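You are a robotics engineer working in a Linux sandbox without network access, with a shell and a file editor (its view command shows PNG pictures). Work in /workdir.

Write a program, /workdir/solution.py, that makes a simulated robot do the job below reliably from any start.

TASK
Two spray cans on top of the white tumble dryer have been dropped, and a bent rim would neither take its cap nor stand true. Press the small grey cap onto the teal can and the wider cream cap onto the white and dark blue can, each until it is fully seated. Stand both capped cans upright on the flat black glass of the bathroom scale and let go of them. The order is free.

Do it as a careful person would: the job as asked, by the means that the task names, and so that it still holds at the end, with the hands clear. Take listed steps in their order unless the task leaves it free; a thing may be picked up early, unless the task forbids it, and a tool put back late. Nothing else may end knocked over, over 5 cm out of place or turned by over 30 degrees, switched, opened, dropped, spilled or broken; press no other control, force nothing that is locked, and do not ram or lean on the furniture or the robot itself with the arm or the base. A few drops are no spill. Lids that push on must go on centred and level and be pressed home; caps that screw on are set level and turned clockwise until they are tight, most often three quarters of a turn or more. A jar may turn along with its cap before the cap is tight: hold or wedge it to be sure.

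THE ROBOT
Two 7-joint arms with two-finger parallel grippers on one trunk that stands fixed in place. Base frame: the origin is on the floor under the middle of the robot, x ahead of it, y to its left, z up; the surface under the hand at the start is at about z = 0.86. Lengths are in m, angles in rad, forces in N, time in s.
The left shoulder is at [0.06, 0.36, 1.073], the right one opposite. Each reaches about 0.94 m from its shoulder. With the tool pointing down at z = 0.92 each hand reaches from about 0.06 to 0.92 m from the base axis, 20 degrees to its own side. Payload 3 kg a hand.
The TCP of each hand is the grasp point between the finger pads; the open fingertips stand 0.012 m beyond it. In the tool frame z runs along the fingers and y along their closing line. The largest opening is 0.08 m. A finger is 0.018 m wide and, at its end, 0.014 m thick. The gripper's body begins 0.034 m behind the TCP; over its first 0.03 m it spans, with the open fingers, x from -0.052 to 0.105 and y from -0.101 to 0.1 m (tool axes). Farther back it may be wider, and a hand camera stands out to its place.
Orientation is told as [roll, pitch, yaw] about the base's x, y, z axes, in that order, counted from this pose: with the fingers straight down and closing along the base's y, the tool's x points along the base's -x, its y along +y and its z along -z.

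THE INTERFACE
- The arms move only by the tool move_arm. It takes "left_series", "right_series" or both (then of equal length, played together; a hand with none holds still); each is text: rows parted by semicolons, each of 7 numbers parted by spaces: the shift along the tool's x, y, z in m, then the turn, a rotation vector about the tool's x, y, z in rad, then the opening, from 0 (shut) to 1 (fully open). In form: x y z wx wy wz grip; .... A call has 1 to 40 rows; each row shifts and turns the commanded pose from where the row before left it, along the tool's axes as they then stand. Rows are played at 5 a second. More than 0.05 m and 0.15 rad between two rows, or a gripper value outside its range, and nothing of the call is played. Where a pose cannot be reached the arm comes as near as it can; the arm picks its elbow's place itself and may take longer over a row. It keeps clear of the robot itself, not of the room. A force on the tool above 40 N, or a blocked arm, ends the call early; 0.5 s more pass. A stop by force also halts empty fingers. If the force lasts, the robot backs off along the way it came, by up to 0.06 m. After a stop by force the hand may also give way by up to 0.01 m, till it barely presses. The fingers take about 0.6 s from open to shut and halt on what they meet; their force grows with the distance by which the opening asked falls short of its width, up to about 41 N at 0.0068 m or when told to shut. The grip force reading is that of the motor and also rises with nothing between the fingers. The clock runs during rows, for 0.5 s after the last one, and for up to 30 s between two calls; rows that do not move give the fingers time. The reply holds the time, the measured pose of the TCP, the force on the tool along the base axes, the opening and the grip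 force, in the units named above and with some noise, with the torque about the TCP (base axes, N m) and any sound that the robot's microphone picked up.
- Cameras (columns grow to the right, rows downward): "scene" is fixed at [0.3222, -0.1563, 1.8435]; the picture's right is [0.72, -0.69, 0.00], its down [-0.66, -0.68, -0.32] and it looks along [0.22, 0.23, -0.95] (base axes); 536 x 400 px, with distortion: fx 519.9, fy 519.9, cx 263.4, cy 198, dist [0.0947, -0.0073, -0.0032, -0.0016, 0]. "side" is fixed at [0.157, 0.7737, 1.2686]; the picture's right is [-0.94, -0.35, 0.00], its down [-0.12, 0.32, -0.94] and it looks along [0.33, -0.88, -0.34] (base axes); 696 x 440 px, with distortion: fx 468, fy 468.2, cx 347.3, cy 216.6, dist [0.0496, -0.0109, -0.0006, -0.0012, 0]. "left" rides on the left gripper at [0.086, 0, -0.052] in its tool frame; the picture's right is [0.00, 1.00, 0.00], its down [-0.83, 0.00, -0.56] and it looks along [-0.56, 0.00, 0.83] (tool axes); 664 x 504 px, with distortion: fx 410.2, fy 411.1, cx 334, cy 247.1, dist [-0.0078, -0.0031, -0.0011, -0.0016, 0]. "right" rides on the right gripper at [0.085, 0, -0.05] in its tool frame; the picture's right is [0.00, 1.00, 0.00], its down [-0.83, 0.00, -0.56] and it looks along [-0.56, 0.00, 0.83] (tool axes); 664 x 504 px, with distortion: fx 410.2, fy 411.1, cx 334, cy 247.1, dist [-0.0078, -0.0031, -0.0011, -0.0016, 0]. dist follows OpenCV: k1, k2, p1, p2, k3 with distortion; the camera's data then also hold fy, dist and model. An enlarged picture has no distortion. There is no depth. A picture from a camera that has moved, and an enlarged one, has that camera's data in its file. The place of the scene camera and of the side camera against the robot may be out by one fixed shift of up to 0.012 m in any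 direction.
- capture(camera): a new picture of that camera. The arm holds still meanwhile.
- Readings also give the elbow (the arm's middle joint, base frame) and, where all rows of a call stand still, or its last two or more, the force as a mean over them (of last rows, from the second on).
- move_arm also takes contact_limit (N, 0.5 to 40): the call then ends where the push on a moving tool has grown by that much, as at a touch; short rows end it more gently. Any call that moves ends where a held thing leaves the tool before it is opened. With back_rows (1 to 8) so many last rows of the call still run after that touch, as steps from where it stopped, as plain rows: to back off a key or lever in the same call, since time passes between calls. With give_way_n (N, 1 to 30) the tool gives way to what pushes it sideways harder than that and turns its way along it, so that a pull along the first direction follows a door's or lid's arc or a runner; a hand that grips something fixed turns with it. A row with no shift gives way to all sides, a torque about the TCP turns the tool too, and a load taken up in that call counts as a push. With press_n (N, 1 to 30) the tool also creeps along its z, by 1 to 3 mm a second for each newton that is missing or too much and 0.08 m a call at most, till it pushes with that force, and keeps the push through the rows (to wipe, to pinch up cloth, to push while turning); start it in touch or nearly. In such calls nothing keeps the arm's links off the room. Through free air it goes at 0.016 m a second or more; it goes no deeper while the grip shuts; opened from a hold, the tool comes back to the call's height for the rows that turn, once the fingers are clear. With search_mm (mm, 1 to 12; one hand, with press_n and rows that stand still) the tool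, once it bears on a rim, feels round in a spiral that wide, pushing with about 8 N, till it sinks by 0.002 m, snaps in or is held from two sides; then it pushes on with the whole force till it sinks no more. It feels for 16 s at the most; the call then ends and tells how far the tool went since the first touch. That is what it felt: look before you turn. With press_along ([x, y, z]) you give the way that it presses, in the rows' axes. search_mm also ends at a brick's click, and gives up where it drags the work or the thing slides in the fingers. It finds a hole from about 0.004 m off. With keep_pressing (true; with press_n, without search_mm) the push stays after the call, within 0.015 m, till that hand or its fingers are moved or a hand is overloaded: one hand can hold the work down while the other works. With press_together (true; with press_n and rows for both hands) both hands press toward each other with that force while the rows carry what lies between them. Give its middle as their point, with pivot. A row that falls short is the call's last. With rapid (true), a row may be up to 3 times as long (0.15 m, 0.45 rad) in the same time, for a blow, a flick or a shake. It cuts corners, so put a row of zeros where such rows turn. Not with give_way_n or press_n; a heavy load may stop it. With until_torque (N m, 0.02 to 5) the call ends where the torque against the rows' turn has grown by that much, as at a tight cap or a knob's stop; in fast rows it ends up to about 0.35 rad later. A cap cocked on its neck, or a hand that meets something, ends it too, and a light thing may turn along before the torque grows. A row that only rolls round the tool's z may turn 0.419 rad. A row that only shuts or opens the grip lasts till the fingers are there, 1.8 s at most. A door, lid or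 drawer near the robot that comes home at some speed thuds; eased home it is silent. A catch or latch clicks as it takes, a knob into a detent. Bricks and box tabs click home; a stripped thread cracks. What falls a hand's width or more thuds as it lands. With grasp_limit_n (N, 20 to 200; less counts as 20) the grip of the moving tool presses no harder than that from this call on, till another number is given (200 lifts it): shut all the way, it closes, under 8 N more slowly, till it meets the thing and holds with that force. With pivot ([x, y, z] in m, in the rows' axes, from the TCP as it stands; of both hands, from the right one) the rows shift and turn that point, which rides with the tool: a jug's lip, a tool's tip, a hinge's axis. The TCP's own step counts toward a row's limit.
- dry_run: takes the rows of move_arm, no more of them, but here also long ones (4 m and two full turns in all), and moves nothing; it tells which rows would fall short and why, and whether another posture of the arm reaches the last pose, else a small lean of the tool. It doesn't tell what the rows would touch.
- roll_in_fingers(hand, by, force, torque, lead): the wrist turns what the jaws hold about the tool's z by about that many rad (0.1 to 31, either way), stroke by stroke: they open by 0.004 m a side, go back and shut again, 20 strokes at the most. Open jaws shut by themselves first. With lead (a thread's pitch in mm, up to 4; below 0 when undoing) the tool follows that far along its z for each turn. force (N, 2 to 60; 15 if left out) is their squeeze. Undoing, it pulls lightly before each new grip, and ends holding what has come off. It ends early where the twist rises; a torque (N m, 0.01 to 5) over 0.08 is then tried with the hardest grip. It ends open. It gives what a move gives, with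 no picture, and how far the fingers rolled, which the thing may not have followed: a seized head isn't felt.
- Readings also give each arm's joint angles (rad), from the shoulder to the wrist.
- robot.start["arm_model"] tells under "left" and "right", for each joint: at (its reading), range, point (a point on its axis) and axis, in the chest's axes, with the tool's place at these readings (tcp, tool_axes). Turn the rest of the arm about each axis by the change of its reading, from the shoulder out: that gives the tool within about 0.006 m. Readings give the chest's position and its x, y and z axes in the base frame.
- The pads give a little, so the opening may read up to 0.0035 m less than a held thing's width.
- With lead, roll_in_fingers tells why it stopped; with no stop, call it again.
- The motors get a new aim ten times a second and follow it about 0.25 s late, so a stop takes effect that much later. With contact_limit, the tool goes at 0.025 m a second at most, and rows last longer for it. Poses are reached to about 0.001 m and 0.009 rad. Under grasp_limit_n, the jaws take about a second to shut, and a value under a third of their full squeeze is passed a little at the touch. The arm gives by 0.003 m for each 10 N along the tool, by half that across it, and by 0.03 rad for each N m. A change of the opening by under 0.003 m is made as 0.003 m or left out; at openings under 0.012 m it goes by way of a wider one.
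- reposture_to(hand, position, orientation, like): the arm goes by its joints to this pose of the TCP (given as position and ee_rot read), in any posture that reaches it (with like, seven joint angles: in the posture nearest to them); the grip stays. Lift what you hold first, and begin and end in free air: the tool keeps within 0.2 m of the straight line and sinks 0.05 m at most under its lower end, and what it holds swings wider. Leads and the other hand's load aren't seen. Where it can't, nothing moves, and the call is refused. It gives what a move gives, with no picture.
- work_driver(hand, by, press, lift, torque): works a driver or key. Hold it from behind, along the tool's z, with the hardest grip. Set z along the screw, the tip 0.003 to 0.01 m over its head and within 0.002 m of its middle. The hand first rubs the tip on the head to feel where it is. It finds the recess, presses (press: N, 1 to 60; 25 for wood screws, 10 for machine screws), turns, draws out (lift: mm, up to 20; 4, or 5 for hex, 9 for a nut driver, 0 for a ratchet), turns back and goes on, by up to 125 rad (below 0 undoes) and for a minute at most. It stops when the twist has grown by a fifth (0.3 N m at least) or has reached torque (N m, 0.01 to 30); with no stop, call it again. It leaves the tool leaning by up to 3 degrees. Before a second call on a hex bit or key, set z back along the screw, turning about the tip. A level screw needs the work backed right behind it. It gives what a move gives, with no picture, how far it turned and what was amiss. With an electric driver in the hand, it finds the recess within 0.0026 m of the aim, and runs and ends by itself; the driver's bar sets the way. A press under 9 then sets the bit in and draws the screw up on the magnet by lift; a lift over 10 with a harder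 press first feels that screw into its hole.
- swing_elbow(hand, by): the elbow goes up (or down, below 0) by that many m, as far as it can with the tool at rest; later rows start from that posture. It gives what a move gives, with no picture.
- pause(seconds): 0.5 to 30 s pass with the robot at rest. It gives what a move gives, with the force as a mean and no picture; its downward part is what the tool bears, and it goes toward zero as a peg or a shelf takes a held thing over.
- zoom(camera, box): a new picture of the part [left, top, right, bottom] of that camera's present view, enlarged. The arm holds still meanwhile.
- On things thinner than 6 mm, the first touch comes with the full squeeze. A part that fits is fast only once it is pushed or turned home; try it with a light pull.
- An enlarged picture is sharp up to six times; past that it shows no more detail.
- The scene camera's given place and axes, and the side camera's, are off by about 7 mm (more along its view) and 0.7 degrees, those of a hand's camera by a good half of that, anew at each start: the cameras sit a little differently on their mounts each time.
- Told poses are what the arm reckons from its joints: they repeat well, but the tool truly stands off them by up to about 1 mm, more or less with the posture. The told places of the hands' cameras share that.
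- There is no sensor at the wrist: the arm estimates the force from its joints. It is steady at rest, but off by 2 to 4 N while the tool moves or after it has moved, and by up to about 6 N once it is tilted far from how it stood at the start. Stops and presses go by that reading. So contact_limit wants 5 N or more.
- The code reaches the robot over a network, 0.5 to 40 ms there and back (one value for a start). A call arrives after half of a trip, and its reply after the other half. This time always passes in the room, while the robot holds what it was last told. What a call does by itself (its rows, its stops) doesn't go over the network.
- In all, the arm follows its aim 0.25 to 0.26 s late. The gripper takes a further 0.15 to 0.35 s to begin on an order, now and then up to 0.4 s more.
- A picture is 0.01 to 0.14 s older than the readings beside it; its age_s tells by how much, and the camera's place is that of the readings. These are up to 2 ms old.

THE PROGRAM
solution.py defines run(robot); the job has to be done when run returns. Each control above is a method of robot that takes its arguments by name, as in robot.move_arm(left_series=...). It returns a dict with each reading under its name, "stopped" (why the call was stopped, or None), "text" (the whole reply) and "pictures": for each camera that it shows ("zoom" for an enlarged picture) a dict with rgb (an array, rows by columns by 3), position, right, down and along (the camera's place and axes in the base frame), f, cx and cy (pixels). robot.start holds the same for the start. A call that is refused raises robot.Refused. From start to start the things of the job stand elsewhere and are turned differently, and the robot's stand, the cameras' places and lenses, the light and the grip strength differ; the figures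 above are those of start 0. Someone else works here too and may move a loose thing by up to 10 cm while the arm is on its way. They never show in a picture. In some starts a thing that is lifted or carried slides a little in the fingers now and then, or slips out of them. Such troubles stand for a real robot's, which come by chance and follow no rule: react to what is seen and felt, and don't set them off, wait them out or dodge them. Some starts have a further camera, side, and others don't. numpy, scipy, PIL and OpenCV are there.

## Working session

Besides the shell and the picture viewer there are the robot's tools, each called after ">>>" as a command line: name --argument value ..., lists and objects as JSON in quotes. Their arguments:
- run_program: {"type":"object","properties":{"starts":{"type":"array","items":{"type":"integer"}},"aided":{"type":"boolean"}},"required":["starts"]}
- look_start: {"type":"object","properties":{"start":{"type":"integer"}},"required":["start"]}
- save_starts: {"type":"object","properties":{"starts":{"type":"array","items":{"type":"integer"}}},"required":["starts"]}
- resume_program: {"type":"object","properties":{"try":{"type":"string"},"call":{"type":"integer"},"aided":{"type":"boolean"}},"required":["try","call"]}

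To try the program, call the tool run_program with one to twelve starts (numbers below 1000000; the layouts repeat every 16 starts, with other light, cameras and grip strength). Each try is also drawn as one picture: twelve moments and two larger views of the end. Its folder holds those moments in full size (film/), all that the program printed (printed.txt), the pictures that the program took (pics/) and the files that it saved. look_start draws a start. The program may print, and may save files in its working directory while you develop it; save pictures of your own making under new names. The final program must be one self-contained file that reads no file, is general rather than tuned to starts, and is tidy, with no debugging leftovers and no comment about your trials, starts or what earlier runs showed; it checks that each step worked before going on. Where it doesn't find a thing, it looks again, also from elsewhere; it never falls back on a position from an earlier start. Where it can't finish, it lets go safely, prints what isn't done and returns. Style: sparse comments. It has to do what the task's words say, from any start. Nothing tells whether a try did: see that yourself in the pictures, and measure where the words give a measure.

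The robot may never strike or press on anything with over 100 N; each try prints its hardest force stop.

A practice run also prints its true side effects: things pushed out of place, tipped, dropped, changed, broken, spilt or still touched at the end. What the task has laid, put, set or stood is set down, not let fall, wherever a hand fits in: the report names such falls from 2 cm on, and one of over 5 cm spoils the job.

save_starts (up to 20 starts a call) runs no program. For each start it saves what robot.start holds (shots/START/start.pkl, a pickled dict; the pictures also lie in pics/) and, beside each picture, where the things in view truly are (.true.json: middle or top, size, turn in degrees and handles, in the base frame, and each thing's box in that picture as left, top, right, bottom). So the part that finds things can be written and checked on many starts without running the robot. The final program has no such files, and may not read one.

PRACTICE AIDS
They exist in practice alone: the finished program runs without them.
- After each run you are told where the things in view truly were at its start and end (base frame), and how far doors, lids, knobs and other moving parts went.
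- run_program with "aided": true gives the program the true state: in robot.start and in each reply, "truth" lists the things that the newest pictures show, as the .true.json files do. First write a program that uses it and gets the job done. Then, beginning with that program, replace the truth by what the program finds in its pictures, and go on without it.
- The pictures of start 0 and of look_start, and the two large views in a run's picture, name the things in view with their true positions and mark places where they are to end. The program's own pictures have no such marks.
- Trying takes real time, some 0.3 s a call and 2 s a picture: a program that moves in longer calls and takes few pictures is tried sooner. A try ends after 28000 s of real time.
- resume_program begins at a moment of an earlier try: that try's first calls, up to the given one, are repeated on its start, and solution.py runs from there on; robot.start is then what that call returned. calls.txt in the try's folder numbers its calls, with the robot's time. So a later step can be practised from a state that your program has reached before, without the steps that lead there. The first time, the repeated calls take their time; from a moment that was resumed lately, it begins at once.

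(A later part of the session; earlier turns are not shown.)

>>> run_program --starts '[369,370,372,373,374,375,376,377,378,379,380,381]' --aided true

```text
start 369: the program ran to its end; ended at 164 s after 104 calls; force stops 0; side effects: none; picture: runs/025_start369/film.png
truly, at the start (base frame, m): air freshener bottle middle [0.588, -0.058, 0.94], turned 83.0 degrees; bathroom scale pan top [0.587, 0.24, 0.874], turned 90.0 degrees; air freshener can middle [0.681, -0.111, 0.947], turned 58.0 degrees; air freshener nozzle middle [0.588, -0.058, 1.041], slid to -0.0 (shut 0.0, open 0.004); air freshener cap middle [0.52, -0.12, 0.87], turned 90.0 degrees; bathroom scale middle [0.605, 0.24, 0.862], turned 90.0 degrees; laundry tongs middle [0.41, -0.424, 0.875], turned 90.0 degrees; lid middle [0.705, 0.01, 0.876], turned 90.0 degrees; tumble dryer start button middle [0.394, -0.145, 0.76], slid to -0.0 (shut 0.0, open 0.002)
truly, at the end (base frame, m): air freshener bottle middle [0.637, 0.241, 0.964], turned 80.0 degrees; bathroom scale pan top [0.587, 0.24, 0.874], turned 90.0 degrees; air freshener can middle [0.582, 0.162, 0.971], turned 66.0 degrees; laundry tongs middle [0.41, -0.424, 0.875], turned 90.0 degrees
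truly, parts that move: air freshener nozzle slides from 0 (shut) to 4 (open) mm: -0 at the start, -0 to -0 on the way, -0 at the end; tumble dryer start button slides from 0 (shut) to 2 (open) mm: -0 at the start, -0 to -0 on the way, -0 at the end; tumble dryer power button slides from 0 (shut) to 2 (open) mm: -0 at the start, -0 to -0 on the way, -0 at the end; tumble dryer program dial turns from 0 (shut) to 315 (open) degrees: -0 at the start, -0 to -0 on the way, -0 at the end; tumble dryer water tank slides from 0 (shut) to 200 (open) mm: 0 at the start, 0 to 0 on the way, 0 at the end

start 370: the program ran to its end; ended at 162 s after 101 calls; force stops 0; side effects: none; picture: runs/025_start370/film.png
truly, at the start (base frame, m): air freshener bottle middle [0.612, 0.013, 0.94], turned 150.0 degrees; bathroom scale pan top [0.575, 0.24, 0.874], turned 90.0 degrees; air freshener can middle [0.73, -0.116, 0.947], turned 63.0 degrees; air freshener nozzle middle [0.612, 0.013, 1.041], slid to -0.0 (shut 0.0, open 0.004); air freshener cap middle [0.47, -0.12, 0.87], turned 90.0 degrees; bathroom scale middle [0.593, 0.24, 0.862], turned 90.0 degrees
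truly, at the end (base frame, m): air freshener bottle middle [0.52, 0.165, 0.964], turned 129.0 degrees; bathroom scale pan top [0.575, 0.24, 0.874], turned 90.0 degrees; air freshener can middle [0.632, 0.159, 0.971], turned 85.0 degrees; laundry tongs middle [0.36, -0.424, 0.875], turned 90.0 degrees
truly, parts that move: air freshener nozzle slides from 0 (shut) to 4 (open) mm: -0 at the start, -0 to -0 on the way, -0 at the end; tumble dryer start button slides from 0 (shut) to 2 (open) mm: -0 at the start, -0 to -0 on the way, -0 at the end; tumble dryer power button slides from 0 (shut) to 2 (open) mm: -0 at the start, -0 to -0 on the way, -0 at the end; tumble dryer program dial turns from 0 (shut) to 315 (open) degrees: -0 at the start, -0 to -0 on the way, -0 at the end; tumble dryer water tank slides from 0 (shut) to 200 (open) mm: 0 at the start, 0 to 0 on the way, 0 at the end

start 372: the program ran to its end; ended at 163 s after 103 calls; force stops 0; side effects: none; picture: runs/025_start372/film.png
truly, at the start (base frame, m): air freshener bottle middle [0.633, -0.048, 0.94], turned -23.0 degrees; bathroom scale pan top [0.593, 0.24, 0.874], turned 90.0 degrees; air freshener can middle [0.778, -0.119, 0.947], turned 37.0 degrees; air freshener nozzle middle [0.633, -0.048, 1.041], slid to -0.0 (shut 0.0, open 0.004); bathroom scale middle [0.611, 0.24, 0.862], turned 90.0 degrees; lid middle [0.711, 0.01, 0.876], turned 90.0 degrees; air freshener cap middle [0.52, -0.12, 0.87], turned 90.0 degrees; laundry tongs middle [0.41, -0.424, 0.875], turned 90.0 degrees
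truly, at the end (base frame, m): air freshener bottle middle [0.537, 0.158, 0.964], turned -25.0 degrees; bathroom scale pan top [0.593, 0.24, 0.874], turned 90.0 degrees; air freshener can middle [0.646, 0.16, 0.971], turned 45.0 degrees; laundry tongs middle [0.41, -0.424, 0.875], turned 90.0 degrees
truly, parts that move: air freshener nozzle slides from 0 (shut) to 4 (open) mm: -0 at the start, -0 to -0 on the way, -0 at the end; tumble dryer start button slides from 0 (shut) to 2 (open) mm: -0 at the start, -0 to -0 on the way, -0 at the end; tumble dryer power button slides from 0 (shut) to 2 (open) mm: -0 at the start, -0 to -0 on the way, -0 at the end; tumble dryer program dial turns from 0 (shut) to 315 (open) degrees: -0 at the start, -0 to -0 on the way, -0 at the end; tumble dryer water tank slides from 0 (shut) to 200 (open) mm: 0 at the start, 0 to 0 on the way, 0 at the end

start 373: the program ran to its end; ended at 186 s after 107 calls; force stops 0; side effects: none; picture: runs/025_start373/film.png
truly, at the start (base frame, m): air freshener bottle middle [0.489, 0.133, 0.94], turned 104.0 degrees; bathroom scale pan top [0.758, 0.24, 0.874], turned 90.0 degrees; air freshener can middle [0.761, -0.141, 0.947], turned 77.0 degrees; air freshener nozzle middle [0.489, 0.133, 1.041], slid to -0.0 (shut 0.0, open 0.004); air freshener cap middle [0.47, -0.12, 0.87], turned 90.0 degrees; soap flakes jar middle [0.806, -0.281, 1.47], turned -85.0 degrees; hand wash bottle middle [0.808, -0.072, 1.495], turned -82.0 degrees; wash booster bottle middle [0.812, -0.179, 1.516], turned -88.0 degrees; bathroom scale middle [0.776, 0.24, 0.862], turned 90.0 degrees; laundry tongs middle [0.361, -0.424, 0.875], turned 90.0 degrees
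truly, at the end (base frame, m): air freshener bottle middle [0.7, 0.321, 0.964], turned 113.0 degrees; bathroom scale pan top [0.758, 0.24, 0.874], turned 90.0 degrees; air freshener can middle [0.701, 0.16, 0.971], turned 69.0 degrees; laundry tongs middle [0.361, -0.424, 0.875], turned 90.0 degrees
truly, parts that move: air freshener nozzle slides from 0 (shut) to 4 (open) mm: -0 at the start, -0 to -0 on the way, -0 at the end; tumble dryer start button slides from 0 (shut) to 2 (open) mm: -0 at the start, -0 to -0 on the way, -0 at the end; tumble dryer power button slides from 0 (shut) to 2 (open) mm: -0 at the start, -0 to -0 on the way, -0 at the end; tumble dryer program dial turns from 0 (shut) to 315 (open) degrees: -0 at the start, -0 to -0 on the way, -0 at the end; tumble dryer water tank slides from 0 (shut) to 200 (open) mm: 0 at the start, 0 to 0 on the way, 0 at the end

start 374: the program ran to its end; ended at 176 s after 105 calls; force stops 0; side effects: none; picture: runs/025_start374/film.png
truly, at the start (base frame, m): air freshener bottle middle [0.564, -0.139, 0.94], turned -87.0 degrees; bathroom scale pan top [0.649, 0.24, 0.874], turned 90.0 degrees; air freshener can middle [0.844, -0.096, 0.947], turned 122.0 degrees; air freshener nozzle middle [0.564, -0.139, 1.041], slid to -0.0 (shut 0.0, open 0.004); ironing press lid middle [0.722, -0.6, 1.165], turned to 61.7 degrees (shut 0.0, open 62.0); wash booster bottle middle [0.812, -0.179, 1.516], turned -88.0 degrees; air freshener cap middle [0.47, -0.12, 0.87], turned 90.0 degrees; hand wash bottle middle [0.808, -0.073, 1.495], turned -82.0 degrees; linen napkin middle [0.646, -0.596, 0.971], its own corners [[0.761, -0.725, 0.971], [0.77, -0.491, 0.972], [0.548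, -0.476, 0.971], [0.538, -0.711, 0.972]], 100% lying open; bathroom scale middle [0.667, 0.24, 0.862], turned 90.0 degrees; laundry tongs middle [0.36, -0.424, 0.875], turned 90.0 degrees
truly, at the end (base frame, m): air freshener bottle middle [0.594, 0.161, 0.964], turned -82.0 degrees; bathroom scale pan top [0.649, 0.24, 0.874], turned 90.0 degrees; air freshener can middle [0.702, 0.161, 0.971], turned 127.0 degrees; laundry tongs middle [0.36, -0.424, 0.875], turned 90.0 degrees
truly, parts that move: air freshener nozzle slides from 0 (shut) to 4 (open) mm: -0 at the start, -0 to -0 on the way, -0 at the end; ironing press lid turns from 0 (shut) to 62 (open) degrees: 61.7 at the start, 61.7 to 61.7 on the way, 61.7 at the end; tumble dryer power button slides from 0 (shut) to 2 (open) mm: -0 at the start, -0 to -0 on the way, -0 at the end; tumble dryer water tank slides from 0 (shut) to 200 (open) mm: 0 at the start, 0 to 0 on the way, 0 at the end; tumble dryer start button slides from 0 (shut) to 2 (open) mm: -0 at the start, -0 to -0 on the way, -0 at the end; tumble dryer program dial turns from 0 (shut) to 315 (open) degrees: -0 at the start, -0 to -0 on the way, -0 at the end

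start 375: the program ran to its end; ended at 163 s after 103 calls; force stops 0; side effects: none; picture: runs/025_start375/film.png
truly, at the start (base frame, m): air freshener bottle middle [0.561, 0.068, 0.94], turned 16.0 degrees; bathroom scale pan top [0.658, 0.29, 0.874], turned 90.0 degrees; air freshener can middle [0.587, -0.043, 0.947], turned -166.0 degrees; air freshener nozzle middle [0.561, 0.068, 1.041], slid to -0.0 (shut 0.0, open 0.004); bathroom scale middle [0.676, 0.29, 0.862], turned 90.0 degrees; air freshener cap middle [0.47, -0.07, 0.87], turned 90.0 degrees; tumble dryer water tank middle [0.418, 0.349, 0.768], slid to 0.0 (shut 0.0, open 0.2); tumble dryer program dial middle [0.336, 0.165, 0.776], turned to -0.0 degrees (shut 0.0, open 315.0)
truly, at the end (base frame, m): air freshener bottle middle [0.598, 0.212, 0.964], turned 15.0 degrees; bathroom scale pan top [0.658, 0.29, 0.874], turned 90.0 degrees; air freshener can middle [0.707, 0.21, 0.971], turned -141.0 degrees; laundry tongs middle [0.361, -0.374, 0.875], turned 90.0 degrees; ironing press lid middle [0.722, -0.55, 1.165], turned to 61.7 degrees (shut 0.0, open 62.0)
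truly, parts that move: air freshener nozzle slides from 0 (shut) to 4 (open) mm: -0 at the start, -0 to -0 on the way, -0 at the end; tumble dryer water tank slides from 0 (shut) to 200 (open) mm: 0 at the start, 0 to 0 on the way, 0 at the end; tumble dryer program dial turns from 0 (shut) to 315 (open) degrees: -0 at the start, -0 to -0 on the way, -0 at the end; ironing press lid turns from 0 (shut) to 62 (open) degrees: 61.7 at the start, 61.7 to 61.7 on the way, 61.7 at the end; tumble dryer power button slides from 0 (shut) to 2 (open) mm: -0 at the start, -0 to -0 on the way, -0 at the end; tumble dryer start button slides from 0 (shut) to 2 (open) mm: -0 at the start, -0 to -0 on the way, -0 at the end

start 376: the program ran to its end; ended at 171 s after 102 calls; force stops 0; side effects: none; picture: runs/025_start376/film.png
truly, at the start (base frame, m): air freshener bottle middle [0.42, 0.128, 0.94], turned 155.0 degrees; bathroom scale pan top [0.612, 0.282, 0.874], turned 90.0 degrees; air freshener can middle [0.598, -0.105, 0.947], turned 111.0 degrees; air freshener nozzle middle [0.42, 0.128, 1.041], slid to -0.0 (shut 0.0, open 0.004); air freshener cap middle [0.47, -0.12, 0.87], turned 90.0 degrees; lid middle [0.73, 0.052, 0.876], turned 90.0 degrees; bathroom scale middle [0.63, 0.282, 0.862], turned 90.0 degrees
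truly, at the end (base frame, m): air freshener bottle middle [0.553, 0.204, 0.964], turned 169.0 degrees; bathroom scale pan top [0.612, 0.282, 0.874], turned 90.0 degrees; air freshener can middle [0.662, 0.202, 0.971], turned 107.0 degrees; laundry tongs middle [0.36, -0.424, 0.875], turned 90.0 degrees
truly, parts that move: air freshener nozzle slides from 0 (shut) to 4 (open) mm: -0 at the start, -0 to -0 on the way, -0 at the end; tumble dryer program dial turns from 0 (shut) to 315 (open) degrees: -0 at the start, -0 to -0 on the way, -0 at the end; tumble dryer water tank slides from 0 (shut) to 200 (open) mm: 0 at the start, 0 to 0 on the way, 0 at the end; tumble dryer power button slides from 0 (shut) to 2 (open) mm: -0 at the start, -0 to -0 on the way, -0 at the end; tumble dryer start button slides from 0 (shut) to 2 (open) mm: -0 at the start, -0 to -0 on the way, -0 at the end

start 377: the program ran to its end; ended at 194 s after 119 calls; force stops 0; side effects: none; picture: runs/025_start377/film.png
truly, at the start (base frame, m): air freshener bottle middle [0.529, -0.118, 0.94], turned 63.0 degrees; bathroom scale pan top [0.524, 0.24, 0.874], turned 90.0 degrees; air freshener can middle [0.518, 0.034, 0.947], turned 110.0 degrees; air freshener nozzle middle [0.529, -0.118, 1.041], slid to -0.0 (shut 0.0, open 0.004); air freshener cap middle [0.42, -0.12, 0.87], turned 90.0 degrees; bathroom scale middle [0.542, 0.24, 0.862], turned 90.0 degrees; lid middle [0.642, 0.01, 0.876], turned 90.0 degrees; laundry tongs middle [0.311, -0.424, 0.875], turned 90.0 degrees; white vinegar bottle middle [0.761, 0.03, 1.526], turned -96.0 degrees; hand wash bottle middle [0.758, -0.072, 1.495], turned -82.0 degrees
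truly, at the end (base frame, m): air freshener bottle middle [0.467, 0.164, 0.964], turned 73.0 degrees; bathroom scale pan top [0.524, 0.24, 0.874], turned 90.0 degrees; air freshener can middle [0.578, 0.163, 0.971], turned 102.0 degrees; ironing press lid middle [0.672, -0.6, 1.165], turned to 61.7 degrees (shut 0.0, open 62.0); laundry tongs middle [0.311, -0.424, 0.875], turned 90.0 degrees
truly, parts that move: air freshener nozzle slides from 0 (shut) to 4 (open) mm: -0 at the start, -0 to -0 on the way, -0 at the end; ironing press lid turns from 0 (shut) to 62 (open) degrees: 61.7 at the start, 61.7 to 61.7 on the way, 61.7 at the end; tumble dryer start button slides from 0 (shut) to 2 (open) mm: -0 at the start, -0 to -0 on the way, -0 at the end; tumble dryer power button slides from 0 (shut) to 2 (open) mm: -0 at the start, -0 to -0 on the way, -0 at the end; tumble dryer program dial turns from 0 (shut) to 315 (open) degrees: -0 at the start, -0 to -0 on the way, -0 at the end; tumble dryer water tank slides from 0 (shut) to 200 (open) mm: 0 at the start, 0 to 0 on the way, 0 at the end
Setback: the blue can slid in the fingers

start 378: the program ran to its end; ended at 166 s after 103 calls; force stops 0; side effects: none; picture: runs/025_start378/film.png
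truly, at the start (base frame, m): air freshener bottle middle [0.456, 0.129, 0.94], turned 48.0 degrees; bathroom scale pan top [0.562, 0.334, 0.874], turned 90.0 degrees; air freshener can middle [0.799, -0.08, 0.947], turned 5.0 degrees; softener bottle middle [0.757, 0.179, 1.526], turned -96.0 degrees; air freshener nozzle middle [0.456, 0.129, 1.041], slid to -0.0 (shut 0.0, open 0.004); air freshener cap middle [0.42, -0.07, 0.87], turned 90.0 degrees; white vinegar bottle middle [0.761, 0.08, 1.526], turned -96.0 degrees; hand wash bottle middle [0.758, -0.023, 1.495], turned -82.0 degrees; bathroom scale middle [0.58, 0.334, 0.862], turned 90.0 degrees; laundry tongs middle [0.31, -0.374, 0.875], turned 90.0 degrees
truly, at the end (base frame, m): air freshener bottle middle [0.505, 0.253, 0.964], turned 64.0 degrees; bathroom scale pan top [0.562, 0.334, 0.874], turned 90.0 degrees; air freshener can middle [0.613, 0.254, 0.971], turned 17.0 degrees; ironing press lid middle [0.672, -0.55, 1.165], turned to 61.7 degrees (shut 0.0, open 62.0); air freshener cap middle [0.505, 0.253, 1.067], turned 108.0 degrees; air freshener nozzle middle [0.505, 0.253, 1.065], slid to -0.0 (shut 0.0, open 0.004); laundry tongs middle [0.31, -0.374, 0.875], turned 90.0 degrees; linen napkin middle [0.596, -0.546, 0.971], its own corners [[0.711, -0.675, 0.971], [0.72, -0.441, 0.972], [0.498, -0.426, 0.971], [0.488, -0.661, 0.972]], 100% lying open
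truly, parts that move: air freshener nozzle slides from 0 (shut) to 4 (open) mm: -0 at the start, -0 to -0 on the way, -0 at the end; ironing press lid turns from 0 (shut) to 62 (open) degrees: 61.7 at the start, 61.7 to 61.7 on the way, 61.7 at the end; tumble dryer program dial turns from 0 (shut) to 315 (open) degrees: -0 at the start, -0 to -0 on the way, -0 at the end; tumble dryer water tank slides from 0 (shut) to 200 (open) mm: 0 at the start, 0 to 0 on the way, 0 at the end; tumble dryer power button slides from 0 (shut) to 2 (open) mm: -0 at the start, -0 to -0 on the way, -0 at the end; tumble dryer start button slides from 0 (shut) to 2 (open) mm: -0 at the start, -0 to -0 on the way, -0 at the end

start 379: the program ran to its end; ended at 292 s after 176 calls; force stops 0; side effects: none; picture: runs/025_start379/film.png
truly, at the start (base frame, m): air freshener bottle middle [0.604, -0.024, 0.94], turned -69.0 degrees; bathroom scale pan top [0.743, 0.29, 0.874], turned 90.0 degrees; air freshener can middle [0.708, -0.005, 0.947], turned 92.0 degrees; air freshener nozzle middle [0.604, -0.024, 1.041], slid to -0.0 (shut 0.0, open 0.004); air freshener cap middle [0.47, -0.07, 0.87], turned 90.0 degrees; laundry tongs middle [0.361, -0.374, 0.875], turned 90.0 degrees; ironing press lid middle [0.722, -0.55, 1.165], turned to 61.7 degrees (shut 0.0, open 62.0); bathroom scale middle [0.761, 0.29, 0.862], turned 90.0 degrees; linen napkin middle [0.646, -0.546, 0.971], its own corners [[0.761, -0.674, 0.971], [0.77, -0.441, 0.972], [0.548, -0.426, 0.971], [0.538, -0.661, 0.972]], 100% lying open; wash booster bottle middle [0.812, -0.129, 1.516], turned -88.0 degrees
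truly, at the end (base frame, m): air freshener bottle middle [0.68, 0.37, 0.964], turned -33.0 degrees; bathroom scale pan top [0.743, 0.29, 0.874], turned 90.0 degrees; air freshener can middle [0.682, 0.21, 0.971], turned 118.0 degrees; laundry tongs middle [0.361, -0.374, 0.875], turned 90.0 degrees; ironing press lid middle [0.722, -0.55, 1.165], turned to 61.7 degrees (shut 0.0, open 62.0)
truly, parts that move: air freshener nozzle slides from 0 (shut) to 4 (open) mm: -0 at the start, -0 to -0 on the way, -0 at the end; ironing press lid turns from 0 (shut) to 62 (open) degrees: 61.7 at the start, 61.7 to 61.7 on the way, 61.7 at the end; tumble dryer start button slides from 0 (shut) to 2 (open) mm: -0 at the start, -0 to -0 on the way, -0 at the end; tumble dryer power button slides from 0 (shut) to 2 (open) mm: -0 at the start, -0 to -0 on the way, -0 at the end; tumble dryer program dial turns from 0 (shut) to 315 (open) degrees: -0 at the start, -0 to -0 on the way, -0 at the end; tumble dryer water tank slides from 0 (shut) to 200 (open) mm: 0 at the start, 0 to 0 on the way, 0 at the end
Setback: stopped in row 5 (left hand): the held thing left the tool; the comman
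Setback: the blue can is not where it was
Setback: stopped in row 6 (left hand): the held thing left the tool; the comman

start 380: the program ran to its end; ended at 160 s after 99 calls; force stops 0; side effects: none; picture: runs/025_start380/film.png
truly, at the start (base frame, m): air freshener bottle middle [0.392, -0.041, 0.94], turned 159.0 degrees; bathroom scale pan top [0.612, 0.176, 0.874], turned 90.0 degrees; air freshener can middle [0.5, -0.049, 0.947], turned 148.0 degrees; air freshener nozzle middle [0.392, -0.041, 1.041], slid to -0.0 (shut 0.0, open 0.004); bathroom scale middle [0.63, 0.176, 0.862], turned 90.0 degrees; air freshener cap middle [0.47, -0.12, 0.87], turned 90.0 degrees; lid middle [0.73, -0.054, 0.876], turned 90.0 degrees; ironing press lid middle [0.722, -0.6, 1.165], turned to 61.7 degrees (shut 0.0, open 62.0); linen napkin middle [0.646, -0.596, 0.971], its own corners [[0.761, -0.724, 0.971], [0.77, -0.491, 0.972], [0.548, -0.476, 0.971], [0.538, -0.711, 0.972]], 100% lying open
truly, at the end (base frame, m): air freshener bottle middle [0.553, 0.097, 0.964], turned 158.0 degrees; bathroom scale pan top [0.612, 0.176, 0.874], turned 90.0 degrees; air freshener can middle [0.663, 0.098, 0.971], turned 152.0 degrees; laundry tongs middle [0.361, -0.424, 0.875], turned 90.0 degrees
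truly, parts that move: air freshener nozzle slides from 0 (shut) to 4 (open) mm: -0 at the start, -0 to -0 on the way, -0 at the end; ironing press lid turns from 0 (shut) to 62 (open) degrees: 61.7 at the start, 61.7 to 61.7 on the way, 61.7 at the end; tumble dryer power button slides from 0 (shut) to 2 (open) mm: -0 at the start, -0 to -0 on the way, -0 at the end; tumble dryer start button slides from 0 (shut) to 2 (open) mm: -0 at the start, -0 to -0 on the way, -0 at the end; tumble dryer program dial turns from 0 (shut) to 315 (open) degrees: -0 at the start, -0 to -0 on the way, -0 at the end; tumble dryer water tank slides from 0 (shut) to 200 (open) mm: 0 at the start, 0 to 0 on the way, 0 at the end

start 381: the program ran to its end; ended at 192 s after 115 calls; force stops 0; side effects: none; picture: runs/025_start381/film.png
truly, at the start (base frame, m): air freshener bottle middle [0.486, -0.013, 0.94], turned -76.0 degrees; bathroom scale pan top [0.7, 0.24, 0.874], turned 90.0 degrees; air freshener can middle [0.652, -0.072, 0.947], turned -82.0 degrees; air freshener nozzle middle [0.486, -0.013, 1.041], slid to -0.0 (shut 0.0, open 0.004); air freshener cap middle [0.52, -0.12, 0.87], turned 90.0 degrees
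truly, at the end (base frame, m): air freshener bottle middle [0.644, 0.153, 0.964], turned -56.0 degrees; bathroom scale pan top [0.7, 0.24, 0.874], turned 90.0 degrees; air freshener can middle [0.76, 0.16, 0.971], turned -77.0 degrees; laundry tongs middle [0.41, -0.424, 0.875], turned 90.0 degrees
truly, parts that move: air freshener nozzle slides from 0 (shut) to 4 (open) mm: -0 at the start, -0 to -0 on the way, -0 at the end; tumble dryer power button slides from 0 (shut) to 2 (open) mm: -0 at the start, -0 to -0 on the way, -0 at the end; tumble dryer start button slides from 0 (shut) to 2 (open) mm: -0 at the start, -0 to -0 on the way, -0 at the end; tumble dryer program dial turns from 0 (shut) to 315 (open) degrees: -0 at the start, -0 to -0 on the way, -0 at the end; tumble dryer water tank slides from 0 (shut) to 200 (open) mm: 0 at the start, 0 to 0 on the way, 0 at the end
Setback: stopped in row 7 (left hand): the held thing left the tool; the comman
```

```bash
cd /workdir && python rep.py 025
```

```text
025_start369 gcap:l-15 *snap21 tcan:l0 ccap:l15 *snap21 bcan:r0 slid[-5.7, 0.0, -0.1] | err 1.7 cpu 26 s
025_start370 gcap:r0 slid[0.0, 0.0, 3.2] *snap23 tcan:l0 slid[14.6, 0.0, 36.3] slid[-5.7, 0.0, 1.0] slid[-5.6, 0.0, 1.8] ccap:r15 *snap21 bcan:r15 | err 3.6 cpu 25 s
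025_start372 gcap:r0 *snap22 tcan:l0 ccap:r15 *snap21 bcan:r15 | err 2.3 cpu 25 s
025_start373 gcap:r0 *snap20 tcan:l15 ccap:l-45 *snap21 bcan:r-25 | err 1.5 cpu 25 s
025_start374 ccap:r-35 *snap21 bcan:r-35 gcap:l15 slid[0.9, 0.0, 3.4] *snap13 tcan:r0 | err 1.5 cpu 26 s
025_start375 ccap:l0 *snap22 bcan:l15 gcap:r0 *snap20 tcan:l0 | err 1.7 cpu 25 s
025_start376 ccap:r0 *snap22 bcan:l0 gcap:r0 *snap14 tcan:l0 | err 1.2 cpu 26 s
025_start377 gcap:l15 *snap22 tcan:r0 ccap:l-15 slid[-3.5, 0.0, 13.0] *snap13 bcan:l0 slid[-7.1, 0.0, 14.9] [the blue can slid in the fingers] bcan:r0 | err 1.1 cpu 30 s
025_start378 ccap:r-35 *snap21 bcan:r-35 gcap:r0 slid[0.0, 0.0, 8.0] *snap15 tcan:l0 | err 1.4 cpu 23 s
025_start379 gcap:r0 *snap22 tcan:l15 ccap:l-35 [stopped in row 5 (left hand): the held thing left the tool; the comman] miss['cream cap'] bcan:r35 slid[3.6, 0.0, -2.6] slid[3.6, 0.0, -2.6] slid[3.6, 0.0, -2.6] slid[3.6, 0.0, -2.6] slid[3.6, 0.0, -2.6] ccap:l-75 [the blue can is not where it was] >>ccap:l-75 *snap20 bcan:l15 [stopped in row 6 (left hand): the held thing left the tool; the comman] bcan:l15 | err 2.4 cpu 50 s
025_start380 ccap:r0 slid[-1.0, 0.0, 10.0] *snap14 bcan:l0 gcap:l-25 slid[-3.7, 0.0, 7.9] *snap12 tcan:r0 | err 1.4 cpu 25 s
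025_start381 ccap:l-25 *snap14 bcan:l15 gcap:r0 *snap19 tcan:l0 [stopped in row 7 (left hand): the held thing left the tool; the comman] tcan:l0 slid[1.0, -10.4, 18.5] | err 2.3 cpu 27 s
```

View /workdir/runs/025_start379/film.png

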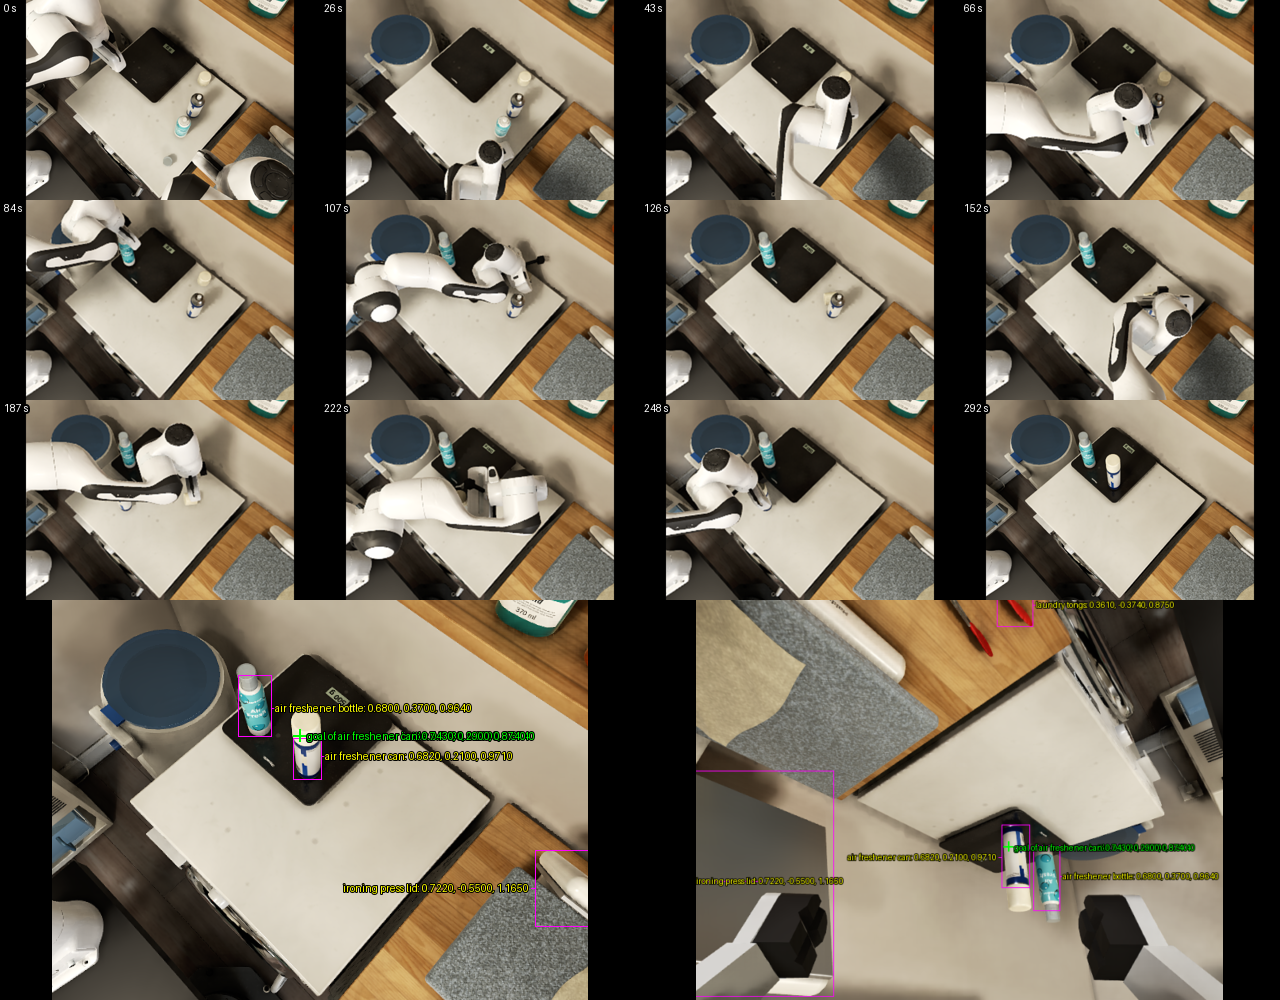

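```bash
cd /workdir && grep -n "" runs/025_start379/trace.txt | sed -n '60,175p' | cut -c1-260
```

```text
60:66 take/feel l 109.3 [0.8615, 0.0602, 0.8851] [0.0, 0.61, 2.53] F [1.1, -0.3, 0.8] g 0.0779 0.0 
61:67 _run_code/take/fingers l 110.9 [0.8615, 0.0602, 0.8854] [0.0, 0.61, 2.53] F [0.8, -0.4, 0.8] g 0.0517 20.5 
62:68 take/rise/move l 112.7 [0.8613, 0.0596, 0.9045] [0.0, 0.61, 2.53] F [-0.4, -0.4, -2.6] g 0.0517 21.1 
63:69 cap/approach/travel/move l 114.3 [0.8622, 0.0608, 0.998] [-0.0, 0.61, 2.53] F [0.0, -1.6, -2.3] g 0.0 0.1 ['stopped in row 5 (left hand): the held thing left the tool; the commanded pose is now the ']
64:Setback: stopped in row 5 (left hand): the held thing left the tool; the commanded pose is now the measured one
65:70 _run_module_as_main/_run_code/recover/wait r 115.8 [0.3316, -0.4007, 1.2998] [0.0, -0.35, 0.85] F [0.9, -1.5, 1.0] g 0.062 0.0 
66:71 _run_code/recover l 117.5 [0.8621, 0.0605, 1.0479] [-0.0, 0.61, 2.53] F [-0.3, -0.3, -0.8] g 0.0 14.4 
67:72 recover/park/move l 125.8 [0.3294, 0.5597, 1.3009] [0.0, -0.35, -0.85] F [2.9, 0.2, -0.2] g 0.0799 0.0 
68:    SURVEY ('missing', ['cream cap'], [0.757, 0.291, 0.874], ['teal can [0.675, 0.369, 0.974] e[-5.1, -0.6, 9.5] t0', 'blue can [0.704, -0.004, 0.948] e[-4.2, 0.9, 0.5] t0'])
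69:76 recover/look_over/move r 130.5 [0.4197, -0.0999, 1.2793] [0.0, 0.1, 0.3] F [-0.2, -1.5, -0.6] g 0.062 0.2 
70:    SURVEY ('missing', [], [0.757, 0.291, 0.874], ['cream cap [0.74, 0.04, 0.878][-0.8, 0.6, 0.0] e[-0.2, -1.7, 0.5] t90'])
71:81 recover/look_over/move r 135.3 [0.3307, -0.3998, 1.2998] [0.0, -0.34, 0.86] F [0.1, -0.1, 1.2] g 0.062 0.0 
72:    NEXT_STEP ('blue can', 'right', 35, [0.704, -0.004, 1.015, 0.785, 0.611], [0.524, 0.239, 1.015, 1.192, 0.611], np.float64(6.3))
73:82 take/travel/move r 143.8 [0.7182, 0.01, 1.0842] [0.0, -0.6, 0.78] F [0.2, -1.8, 0.9] g 0.0801 0.0 
74:    CHECK blue can [0.708, -0.004, 0.948] e[0.2, 1.1, 0.5] t0
75:85 take/move r 145.9 [0.7081, -0.0036, 1.0501] [0.0, -0.61, 0.78] F [-0.2, -0.7, 3.1] g 0.0801 0.0 
76:86 take/feel r 148.4 [0.7084, -0.0042, 1.0133] [0.0, -0.61, 0.78] F [-0.3, -2.7, 3.7] g 0.0801 0.1 
77:87 _run_code/take/fingers r 150.2 [0.7082, -0.004, 1.0136] [-0.0, -0.61, 0.79] F [-0.1, -1.9, 3.1] g 0.0563 20.3 
78:88 take/rise/move r 152.0 [0.7082, -0.0038, 1.0322] [-0.0, -0.61, 0.79] F [0.0, -2.5, -2.1] g 0.0563 20.5 
79:    HELD ('blue can [0.707, -0.005, 0.966] e[-1.2, -1.4, 0.1] t0', 'd', [2.8, 0.0, -2.0], 'tip', 0.015)
80:90 shift/move r 154.5 [0.6531, -0.0088, 1.0337] [0.0, -0.61, 0.82] F [0.3, -1.3, 0.0] g 0.0563 20.5 
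81:    HELD ('blue can [0.651, -0.011, 0.968] e[-2.4, -1.3, -0.3] t1', 'd', [3.6, 0.0, -2.6], 'tip', 0.015)
82:92 shift/move r 157.1 [0.6242, 0.0407, 1.0329] [-0.0, -0.61, 0.9] F [-0.1, -1.7, -1.3] g 0.0563 21.2 
83:    HELD ('blue can [0.622, 0.038, 0.967] e[-1.8, -2.0, -0.2] t0', 'd', [3.6, 0.0, -2.6], 'tip', 0.015)
84:94 shift/move r 159.7 [0.6004, 0.0883, 1.05] [0.0, -0.61, 0.97] F [0.2, -2.7, -1.5] g 0.0563 21.1 
85:    HELD ('blue can [0.598, 0.085, 0.984] e[-1.7, -1.6, -0.0] t1', 'd', [3.6, 0.0, -2.6], 'tip', 0.015)
86:96 shift/move r 162.4 [0.5751, 0.1388, 1.0563] [-0.0, -0.61, 1.04] F [0.8, -2.1, -1.2] g 0.0563 21.2 
87:    HELD ('blue can [0.574, 0.136, 0.99] e[-1.5, -2.2, 0.2] t0', 'd', [3.6, 0.0, -2.6], 'tip', 0.015)
88:98 shift/move r 165.0 [0.5496, 0.1893, 1.0442] [0.0, -0.61, 1.12] F [-0.2, -1.9, -1.7] g 0.0563 20.7 
89:    HELD ('blue can [0.549, 0.187, 0.978] e[-0.5, -1.5, 0.1] t0', 'd', [2.8, 0.0, -2.0], 'tip', 0.015)
90:100 shift/move r 167.6 [0.5238, 0.2397, 1.0325] [0.0, -0.61, 1.19] F [-0.4, -1.5, -1.6] g 0.0563 21.4 
91:    HELD ('blue can [0.522, 0.237, 0.966] e[-1.5, -2.4, -0.6] t0', 'd', [3.6, 0.0, -2.6], 'tip', 0.015)
92:    CHECK None
93:104 shift/set_down/feel r 172.5 [0.5241, 0.2389, 1.014] [0.0, -0.61, 1.19] F [-0.4, -1.2, -0.9] g 0.0563 21.2 ['stopped in row 17 (right hand): the force on the tool changed by as much as was asked; the']
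94:105 shift/set_down/let_go/fingers r 173.6 [0.5241, 0.2389, 1.0141] [0.0, -0.61, 1.19] F [-0.7, -1.2, 0.8] g 0.0801 0.0 
95:106 shift/set_down/let_go/rise/move r 175.3 [0.5245, 0.2384, 1.0687] [0.0, -0.61, 1.19] F [-0.2, -0.9, 1.4] g 0.0801 0.0 
96:    CHECK blue can [0.523, 0.24, 0.948] e[0.3, 1.6, 0.5] t0
97:    NEXT_STEP ('cream cap', 'left', -75, [0.727, 0.051, 0.878, -0.705, 0.262], [0.524, 0.239, 1.057, -0.274, -1.309], np.float64(1.9))
98:109 park/move r 181.3 [0.3278, -0.4002, 1.2972] [0.0, -0.36, 0.85] F [-0.5, -0.4, 1.1] g 0.0801 0.1 
99:110 take/travel/move l 186.5 [0.7263, 0.0507, 1.0857] [0.0, -0.26, -0.7] F [-0.6, -1.2, -0.2] g 0.0799 0.1 
100:    CHECK None
101:113 take/travel/move l 188.9 [0.7269, 0.0508, 0.939] [0.0, -0.26, -0.7] F [0.9, 0.9, 1.0] g 0.0799 0.0 
102:    CHECK cream cap [0.741, 0.041, 0.878][-0.8, 0.6, 0.0] e[0.8, -0.7, 0.5] t90
103:116 take/move l 192.2 [0.7274, 0.0515, 0.9149] [0.0, -0.26, -0.68] F [0.0, -0.3, 0.5] g 0.0799 0.1 
104:117 take/feel l 194.7 [0.7272, 0.0516, 0.8797] [0.0, -0.26, -0.68] F [0.0, 0.8, 0.1] g 0.0799 0.1 
105:118 _run_code/take/fingers l 196.3 [0.7272, 0.0519, 0.8797] [0.0, -0.26, -0.68] F [0.2, -0.4, 0.4] g 0.0517 21.4 
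106:119 take/rise/move l 198.0 [0.7275, 0.0521, 0.8988] [0.0, -0.26, -0.68] F [-0.8, -0.3, -2.1] g 0.0517 21.4 
107:120 cap/approach/travel/move l 207.0 [0.5232, 0.2403, 1.1087] [0.0, 1.3, -0.27] F [-1.7, -2.3, -0.8] g 0.0517 21.1 
108:Setback: the blue can is not where it was
109:123 _run_module_as_main/_run_code/recover/wait r 208.8 [0.3281, -0.4, 1.2973] [0.0, -0.36, 0.85] F [-0.3, -0.4, 0.9] g 0.0801 0.0 
110:124 recover/park/move l 214.1 [0.3288, 0.5607, 1.2981] [0.0, -0.35, -0.85] F [0.4, -0.3, -0.1] g 0.0517 21.0 
111:    SURVEY ('missing', [], [0.757, 0.291, 0.874], ['teal can [0.675, 0.372, 0.974] e[-5.1, 2.4, 9.5] t0', 'blue can [0.519, 0.24, 0.948] e[-4.1, 2.4, 0.5] t0'])
112:    ONWARD ('cream cap', 'left', -75, [0.727, 0.051, 0.878, -0.705, 0.262], [0.519, 0.24, 1.057, -0.795, -1.309], np.float64(1.4))
113:127 cap/approach/travel/move l 221.8 [0.5366, 0.1329, 1.1105] [-0.03, 1.3, -0.83] F [-0.4, -3.1, -1.7] g 0.0517 20.9 
114:    CHECK blue can [0.523, 0.238, 0.948] e[-0.3, 0.2, 0.5] t0
115:    HELD ('cream cap [0.536, 0.134, 1.092] e[-0.2, -0.4, 0.3] t1', 'd', [-1.0, 0.0, 0.3], 'tip', 0.0)
116:130 cap/approach/move l 224.8 [0.5228, 0.2364, 1.1118] [0.0, 1.32, -0.79] F [-1.7, -3.5, -2.9] g 0.0517 20.9 
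117:131 cap/approach/move l 226.1 [0.5235, 0.237, 1.1039] [0.0, 1.32, -0.79] F [-2.2, -0.1, -2.1] g 0.0517 20.9 
118:132 cap/lower/feel l 231.8 [0.5236, 0.2374, 1.059] [0.01, 1.31, -0.79] F [-1.2, -3.1, -0.5] g 0.0559 21.3 ['stopped in row 26 (left hand): the force on the tool changed by as much as was asked; the ']
119:133 cap/press l 233.3 [0.5236, 0.2371, 1.0587] [0.02, 1.31, -0.78] F [-1.4, -2.8, 13.9] g 0.0559 20.5 
120:134 cap/press l 234.8 [0.5241, 0.237, 1.0574] [0.01, 1.31, -0.78] F [-1.3, -0.5, 20.2] g 0.0559 20.6 ['heard: snap']
121:135 cap/let_go/fingers l 236.4 [0.524, 0.2369, 1.0574] [0.01, 1.31, -0.78] F [-1.7, -1.8, -0.3] g 0.0799 0.0 
122:136 cap/let_go/rise/move l 238.1 [0.5238, 0.2376, 1.1052] [-0.02, 1.3, -0.81] F [-2.3, -3.4, -0.2] g 0.0799 0.1 
123:    CHECK blue can [0.523, 0.238, 0.948] e[0.1, 0.2, 0.5] t0
124:    NEXT_STEP ('blue can', 'left', 15, [0.524, 0.239, 1.043, -0.274, 0.262], [0.683, 0.21, 1.067, -0.256, 0.262], np.float64(0.5))
125:139 take/travel/move l 243.8 [0.524, 0.2399, 1.1032] [-0.0, -0.26, -0.27] F [0.0, -1.0, 1.5] g 0.0799 0.1 
126:    CHECK blue can [0.523, 0.238, 0.948] e[-0.1, 0.0, 0.5] t0
127:142 take/move l 245.6 [0.5231, 0.2375, 1.079] [-0.0, -0.26, -0.27] F [-1.8, 0.8, 0.5] g 0.0799 0.0 
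128:143 take/feel l 248.1 [0.5228, 0.2378, 1.0432] [0.0, -0.26, -0.27] F [0.1, -0.7, 0.6] g 0.0799 0.0 
129:144 _run_code/take/fingers l 249.8 [0.5228, 0.2378, 1.0433] [0.0, -0.26, -0.27] F [0.2, -0.6, 0.7] g 0.057 21.3 
130:145 take/rise/move l 251.5 [0.5229, 0.2378, 1.0619] [0.0, -0.26, -0.27] F [0.1, 0.2, -5.1] g 0.057 21.1 
131:    HELD ('blue can [0.523, 0.238, 0.966] e[-0.1, -0.2, 0.1] t0', 'd', [0.0, 0.0, 0.0], 'tip', 0.0)
132:147 shift/move l 253.6 [0.5669, 0.2309, 1.086] [0.0, -0.26, -0.27] F [-0.5, 0.5, -1.2] g 0.0469 0.1 ['stopped in row 6 (left hand): the held thing left the tool; the commanded pose is now the ']
133:Setback: stopped in row 6 (left hand): the held thing left the tool; the commanded pose is now the measured one
134:148 _run_module_as_main/_run_code/recover/wait r 255.1 [0.3281, -0.4, 1.2973] [0.0, -0.36, 0.85] F [-0.7, -2.0, 1.3] g 0.0801 0.0 
135:149 recover/park/move l 258.9 [0.3298, 0.5599, 1.3001] [-0.0, -0.35, -0.85] F [0.5, -0.3, -0.2] g 0.0801 0.0 
136:    SURVEY ('missing', [], [0.757, 0.291, 0.874], ['teal can [0.675, 0.372, 0.974] e[-5.1, 2.4, 9.5] t0', 'blue can [0.54, 0.235, 0.948] e[-5.1, 1.6, 0.5] t0'])
137:    NEXT_STEP ('blue can', 'left', 15, [0.54, 0.235, 1.043, 0.245, 0.262], [0.683, 0.21, 1.067, 0.264, 0.262], np.float64(0.7))
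138:152 take/travel/move l 264.4 [0.539, 0.2343, 1.103] [0.0, -0.26, 0.24] F [0.0, 1.1, 0.7] g 0.0801 0.0 
139:    CHECK blue can [0.544, 0.233, 0.948] e[-0.9, -0.0, 0.5] t0
140:155 take/move l 266.1 [0.5441, 0.2332, 1.079] [0.0, -0.26, 0.24] F [-0.4, -2.2, -0.8] g 0.0801 0.1 
141:156 take/feel l 268.6 [0.5436, 0.2332, 1.043] [0.0, -0.26, 0.24] F [0.1, -1.7, 0.4] g 0.0801 0.1 
142:157 _run_code/take/fingers l 270.2 [0.5435, 0.2334, 1.043] [0.0, -0.26, 0.25] F [0.6, -1.5, 0.7] g 0.057 21.0 
143:158 take/rise/move l 271.9 [0.543, 0.233, 1.0618] [0.0, -0.26, 0.25] F [1.1, 0.2, -3.4] g 0.057 20.8 
144:    HELD ('blue can [0.542, 0.233, 0.967] e[-2.2, -0.3, 1.1] t0', 'd', [2.6, 0.0, -1.5], 'tip', 0.015)
145:160 shift/move l 274.3 [0.5806, 0.2276, 1.0862] [0.0, -0.26, 0.25] F [1.0, -0.2, -3.9] g 0.057 20.9 
146:    HELD ('blue can [0.579, 0.227, 0.991] e[-2.4, -0.7, 1.5] t0', 'd', [2.6, 0.0, -1.5], 'tip', 0.015)
147:162 shift/move l 276.5 [0.6315, 0.2186, 1.0854] [-0.0, -0.26, 0.25] F [0.5, -0.1, -3.0] g 0.057 21.8 
148:    HELD ('blue can [0.63, 0.218, 0.991] e[-2.1, -1.0, 0.7] t0', 'd', [2.6, 0.0, -1.5], 'tip', 0.015)
149:164 shift/move l 278.6 [0.6828, 0.21, 1.0854] [-0.0, -0.26, 0.26] F [0.4, 0.7, -3.2] g 0.057 20.7 
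150:    HELD ('blue can [0.681, 0.209, 0.991] e[-1.8, -0.6, 0.7] t0', 'd', [2.6, 0.0, -1.5], 'tip', 0.015)
151:    CHECK None
152:168 shift/set_down/feel l 283.4 [0.6826, 0.2097, 1.0673] [0.0, -0.26, 0.26] F [-0.7, 0.1, -2.8] g 0.057 21.1 ['stopped in row 17 (left hand): the force on the tool changed by as much as was asked; the ']
153:169 shift/set_down/let_go/fingers l 284.6 [0.6826, 0.2097, 1.0674] [0.0, -0.26, 0.26] F [-0.8, 0.1, -0.2] g 0.0801 0.0 
154:170 shift/set_down/let_go/rise/move l 286.3 [0.6827, 0.21, 1.1222] [-0.0, -0.26, 0.26] F [0.8, -1.0, -1.8] g 0.0801 0.1 
155:    CHECK blue can [0.682, 0.21, 0.972] e[0.1, -0.4, 0.5] t0
156:    NEXT_STEP None
157:173 _run_module_as_main/_run_code/recover/wait r 288.2 [0.3281, -0.4, 1.2973] [0.0, -0.36, 0.85] F [0.0, -1.4, 0.3] g 0.0801 0.1 
158:174 recover/park/move l 292.4 [0.3288, 0.5574, 1.3019] [0.01, -0.34, -0.85] F [1.4, -1.6, -1.4] g 0.0801 0.1 
159:    SURVEY ('missing', [], [0.757, 0.291, 0.874], ['teal can [0.675, 0.372, 0.974] e[-5.1, 2.4, 9.5] t0', 'blue can [0.679, 0.213, 0.972] e[-2.9, 2.6, 0.5] t0'])
160:    NEXT_STEP None
161:cpu 50 s
```

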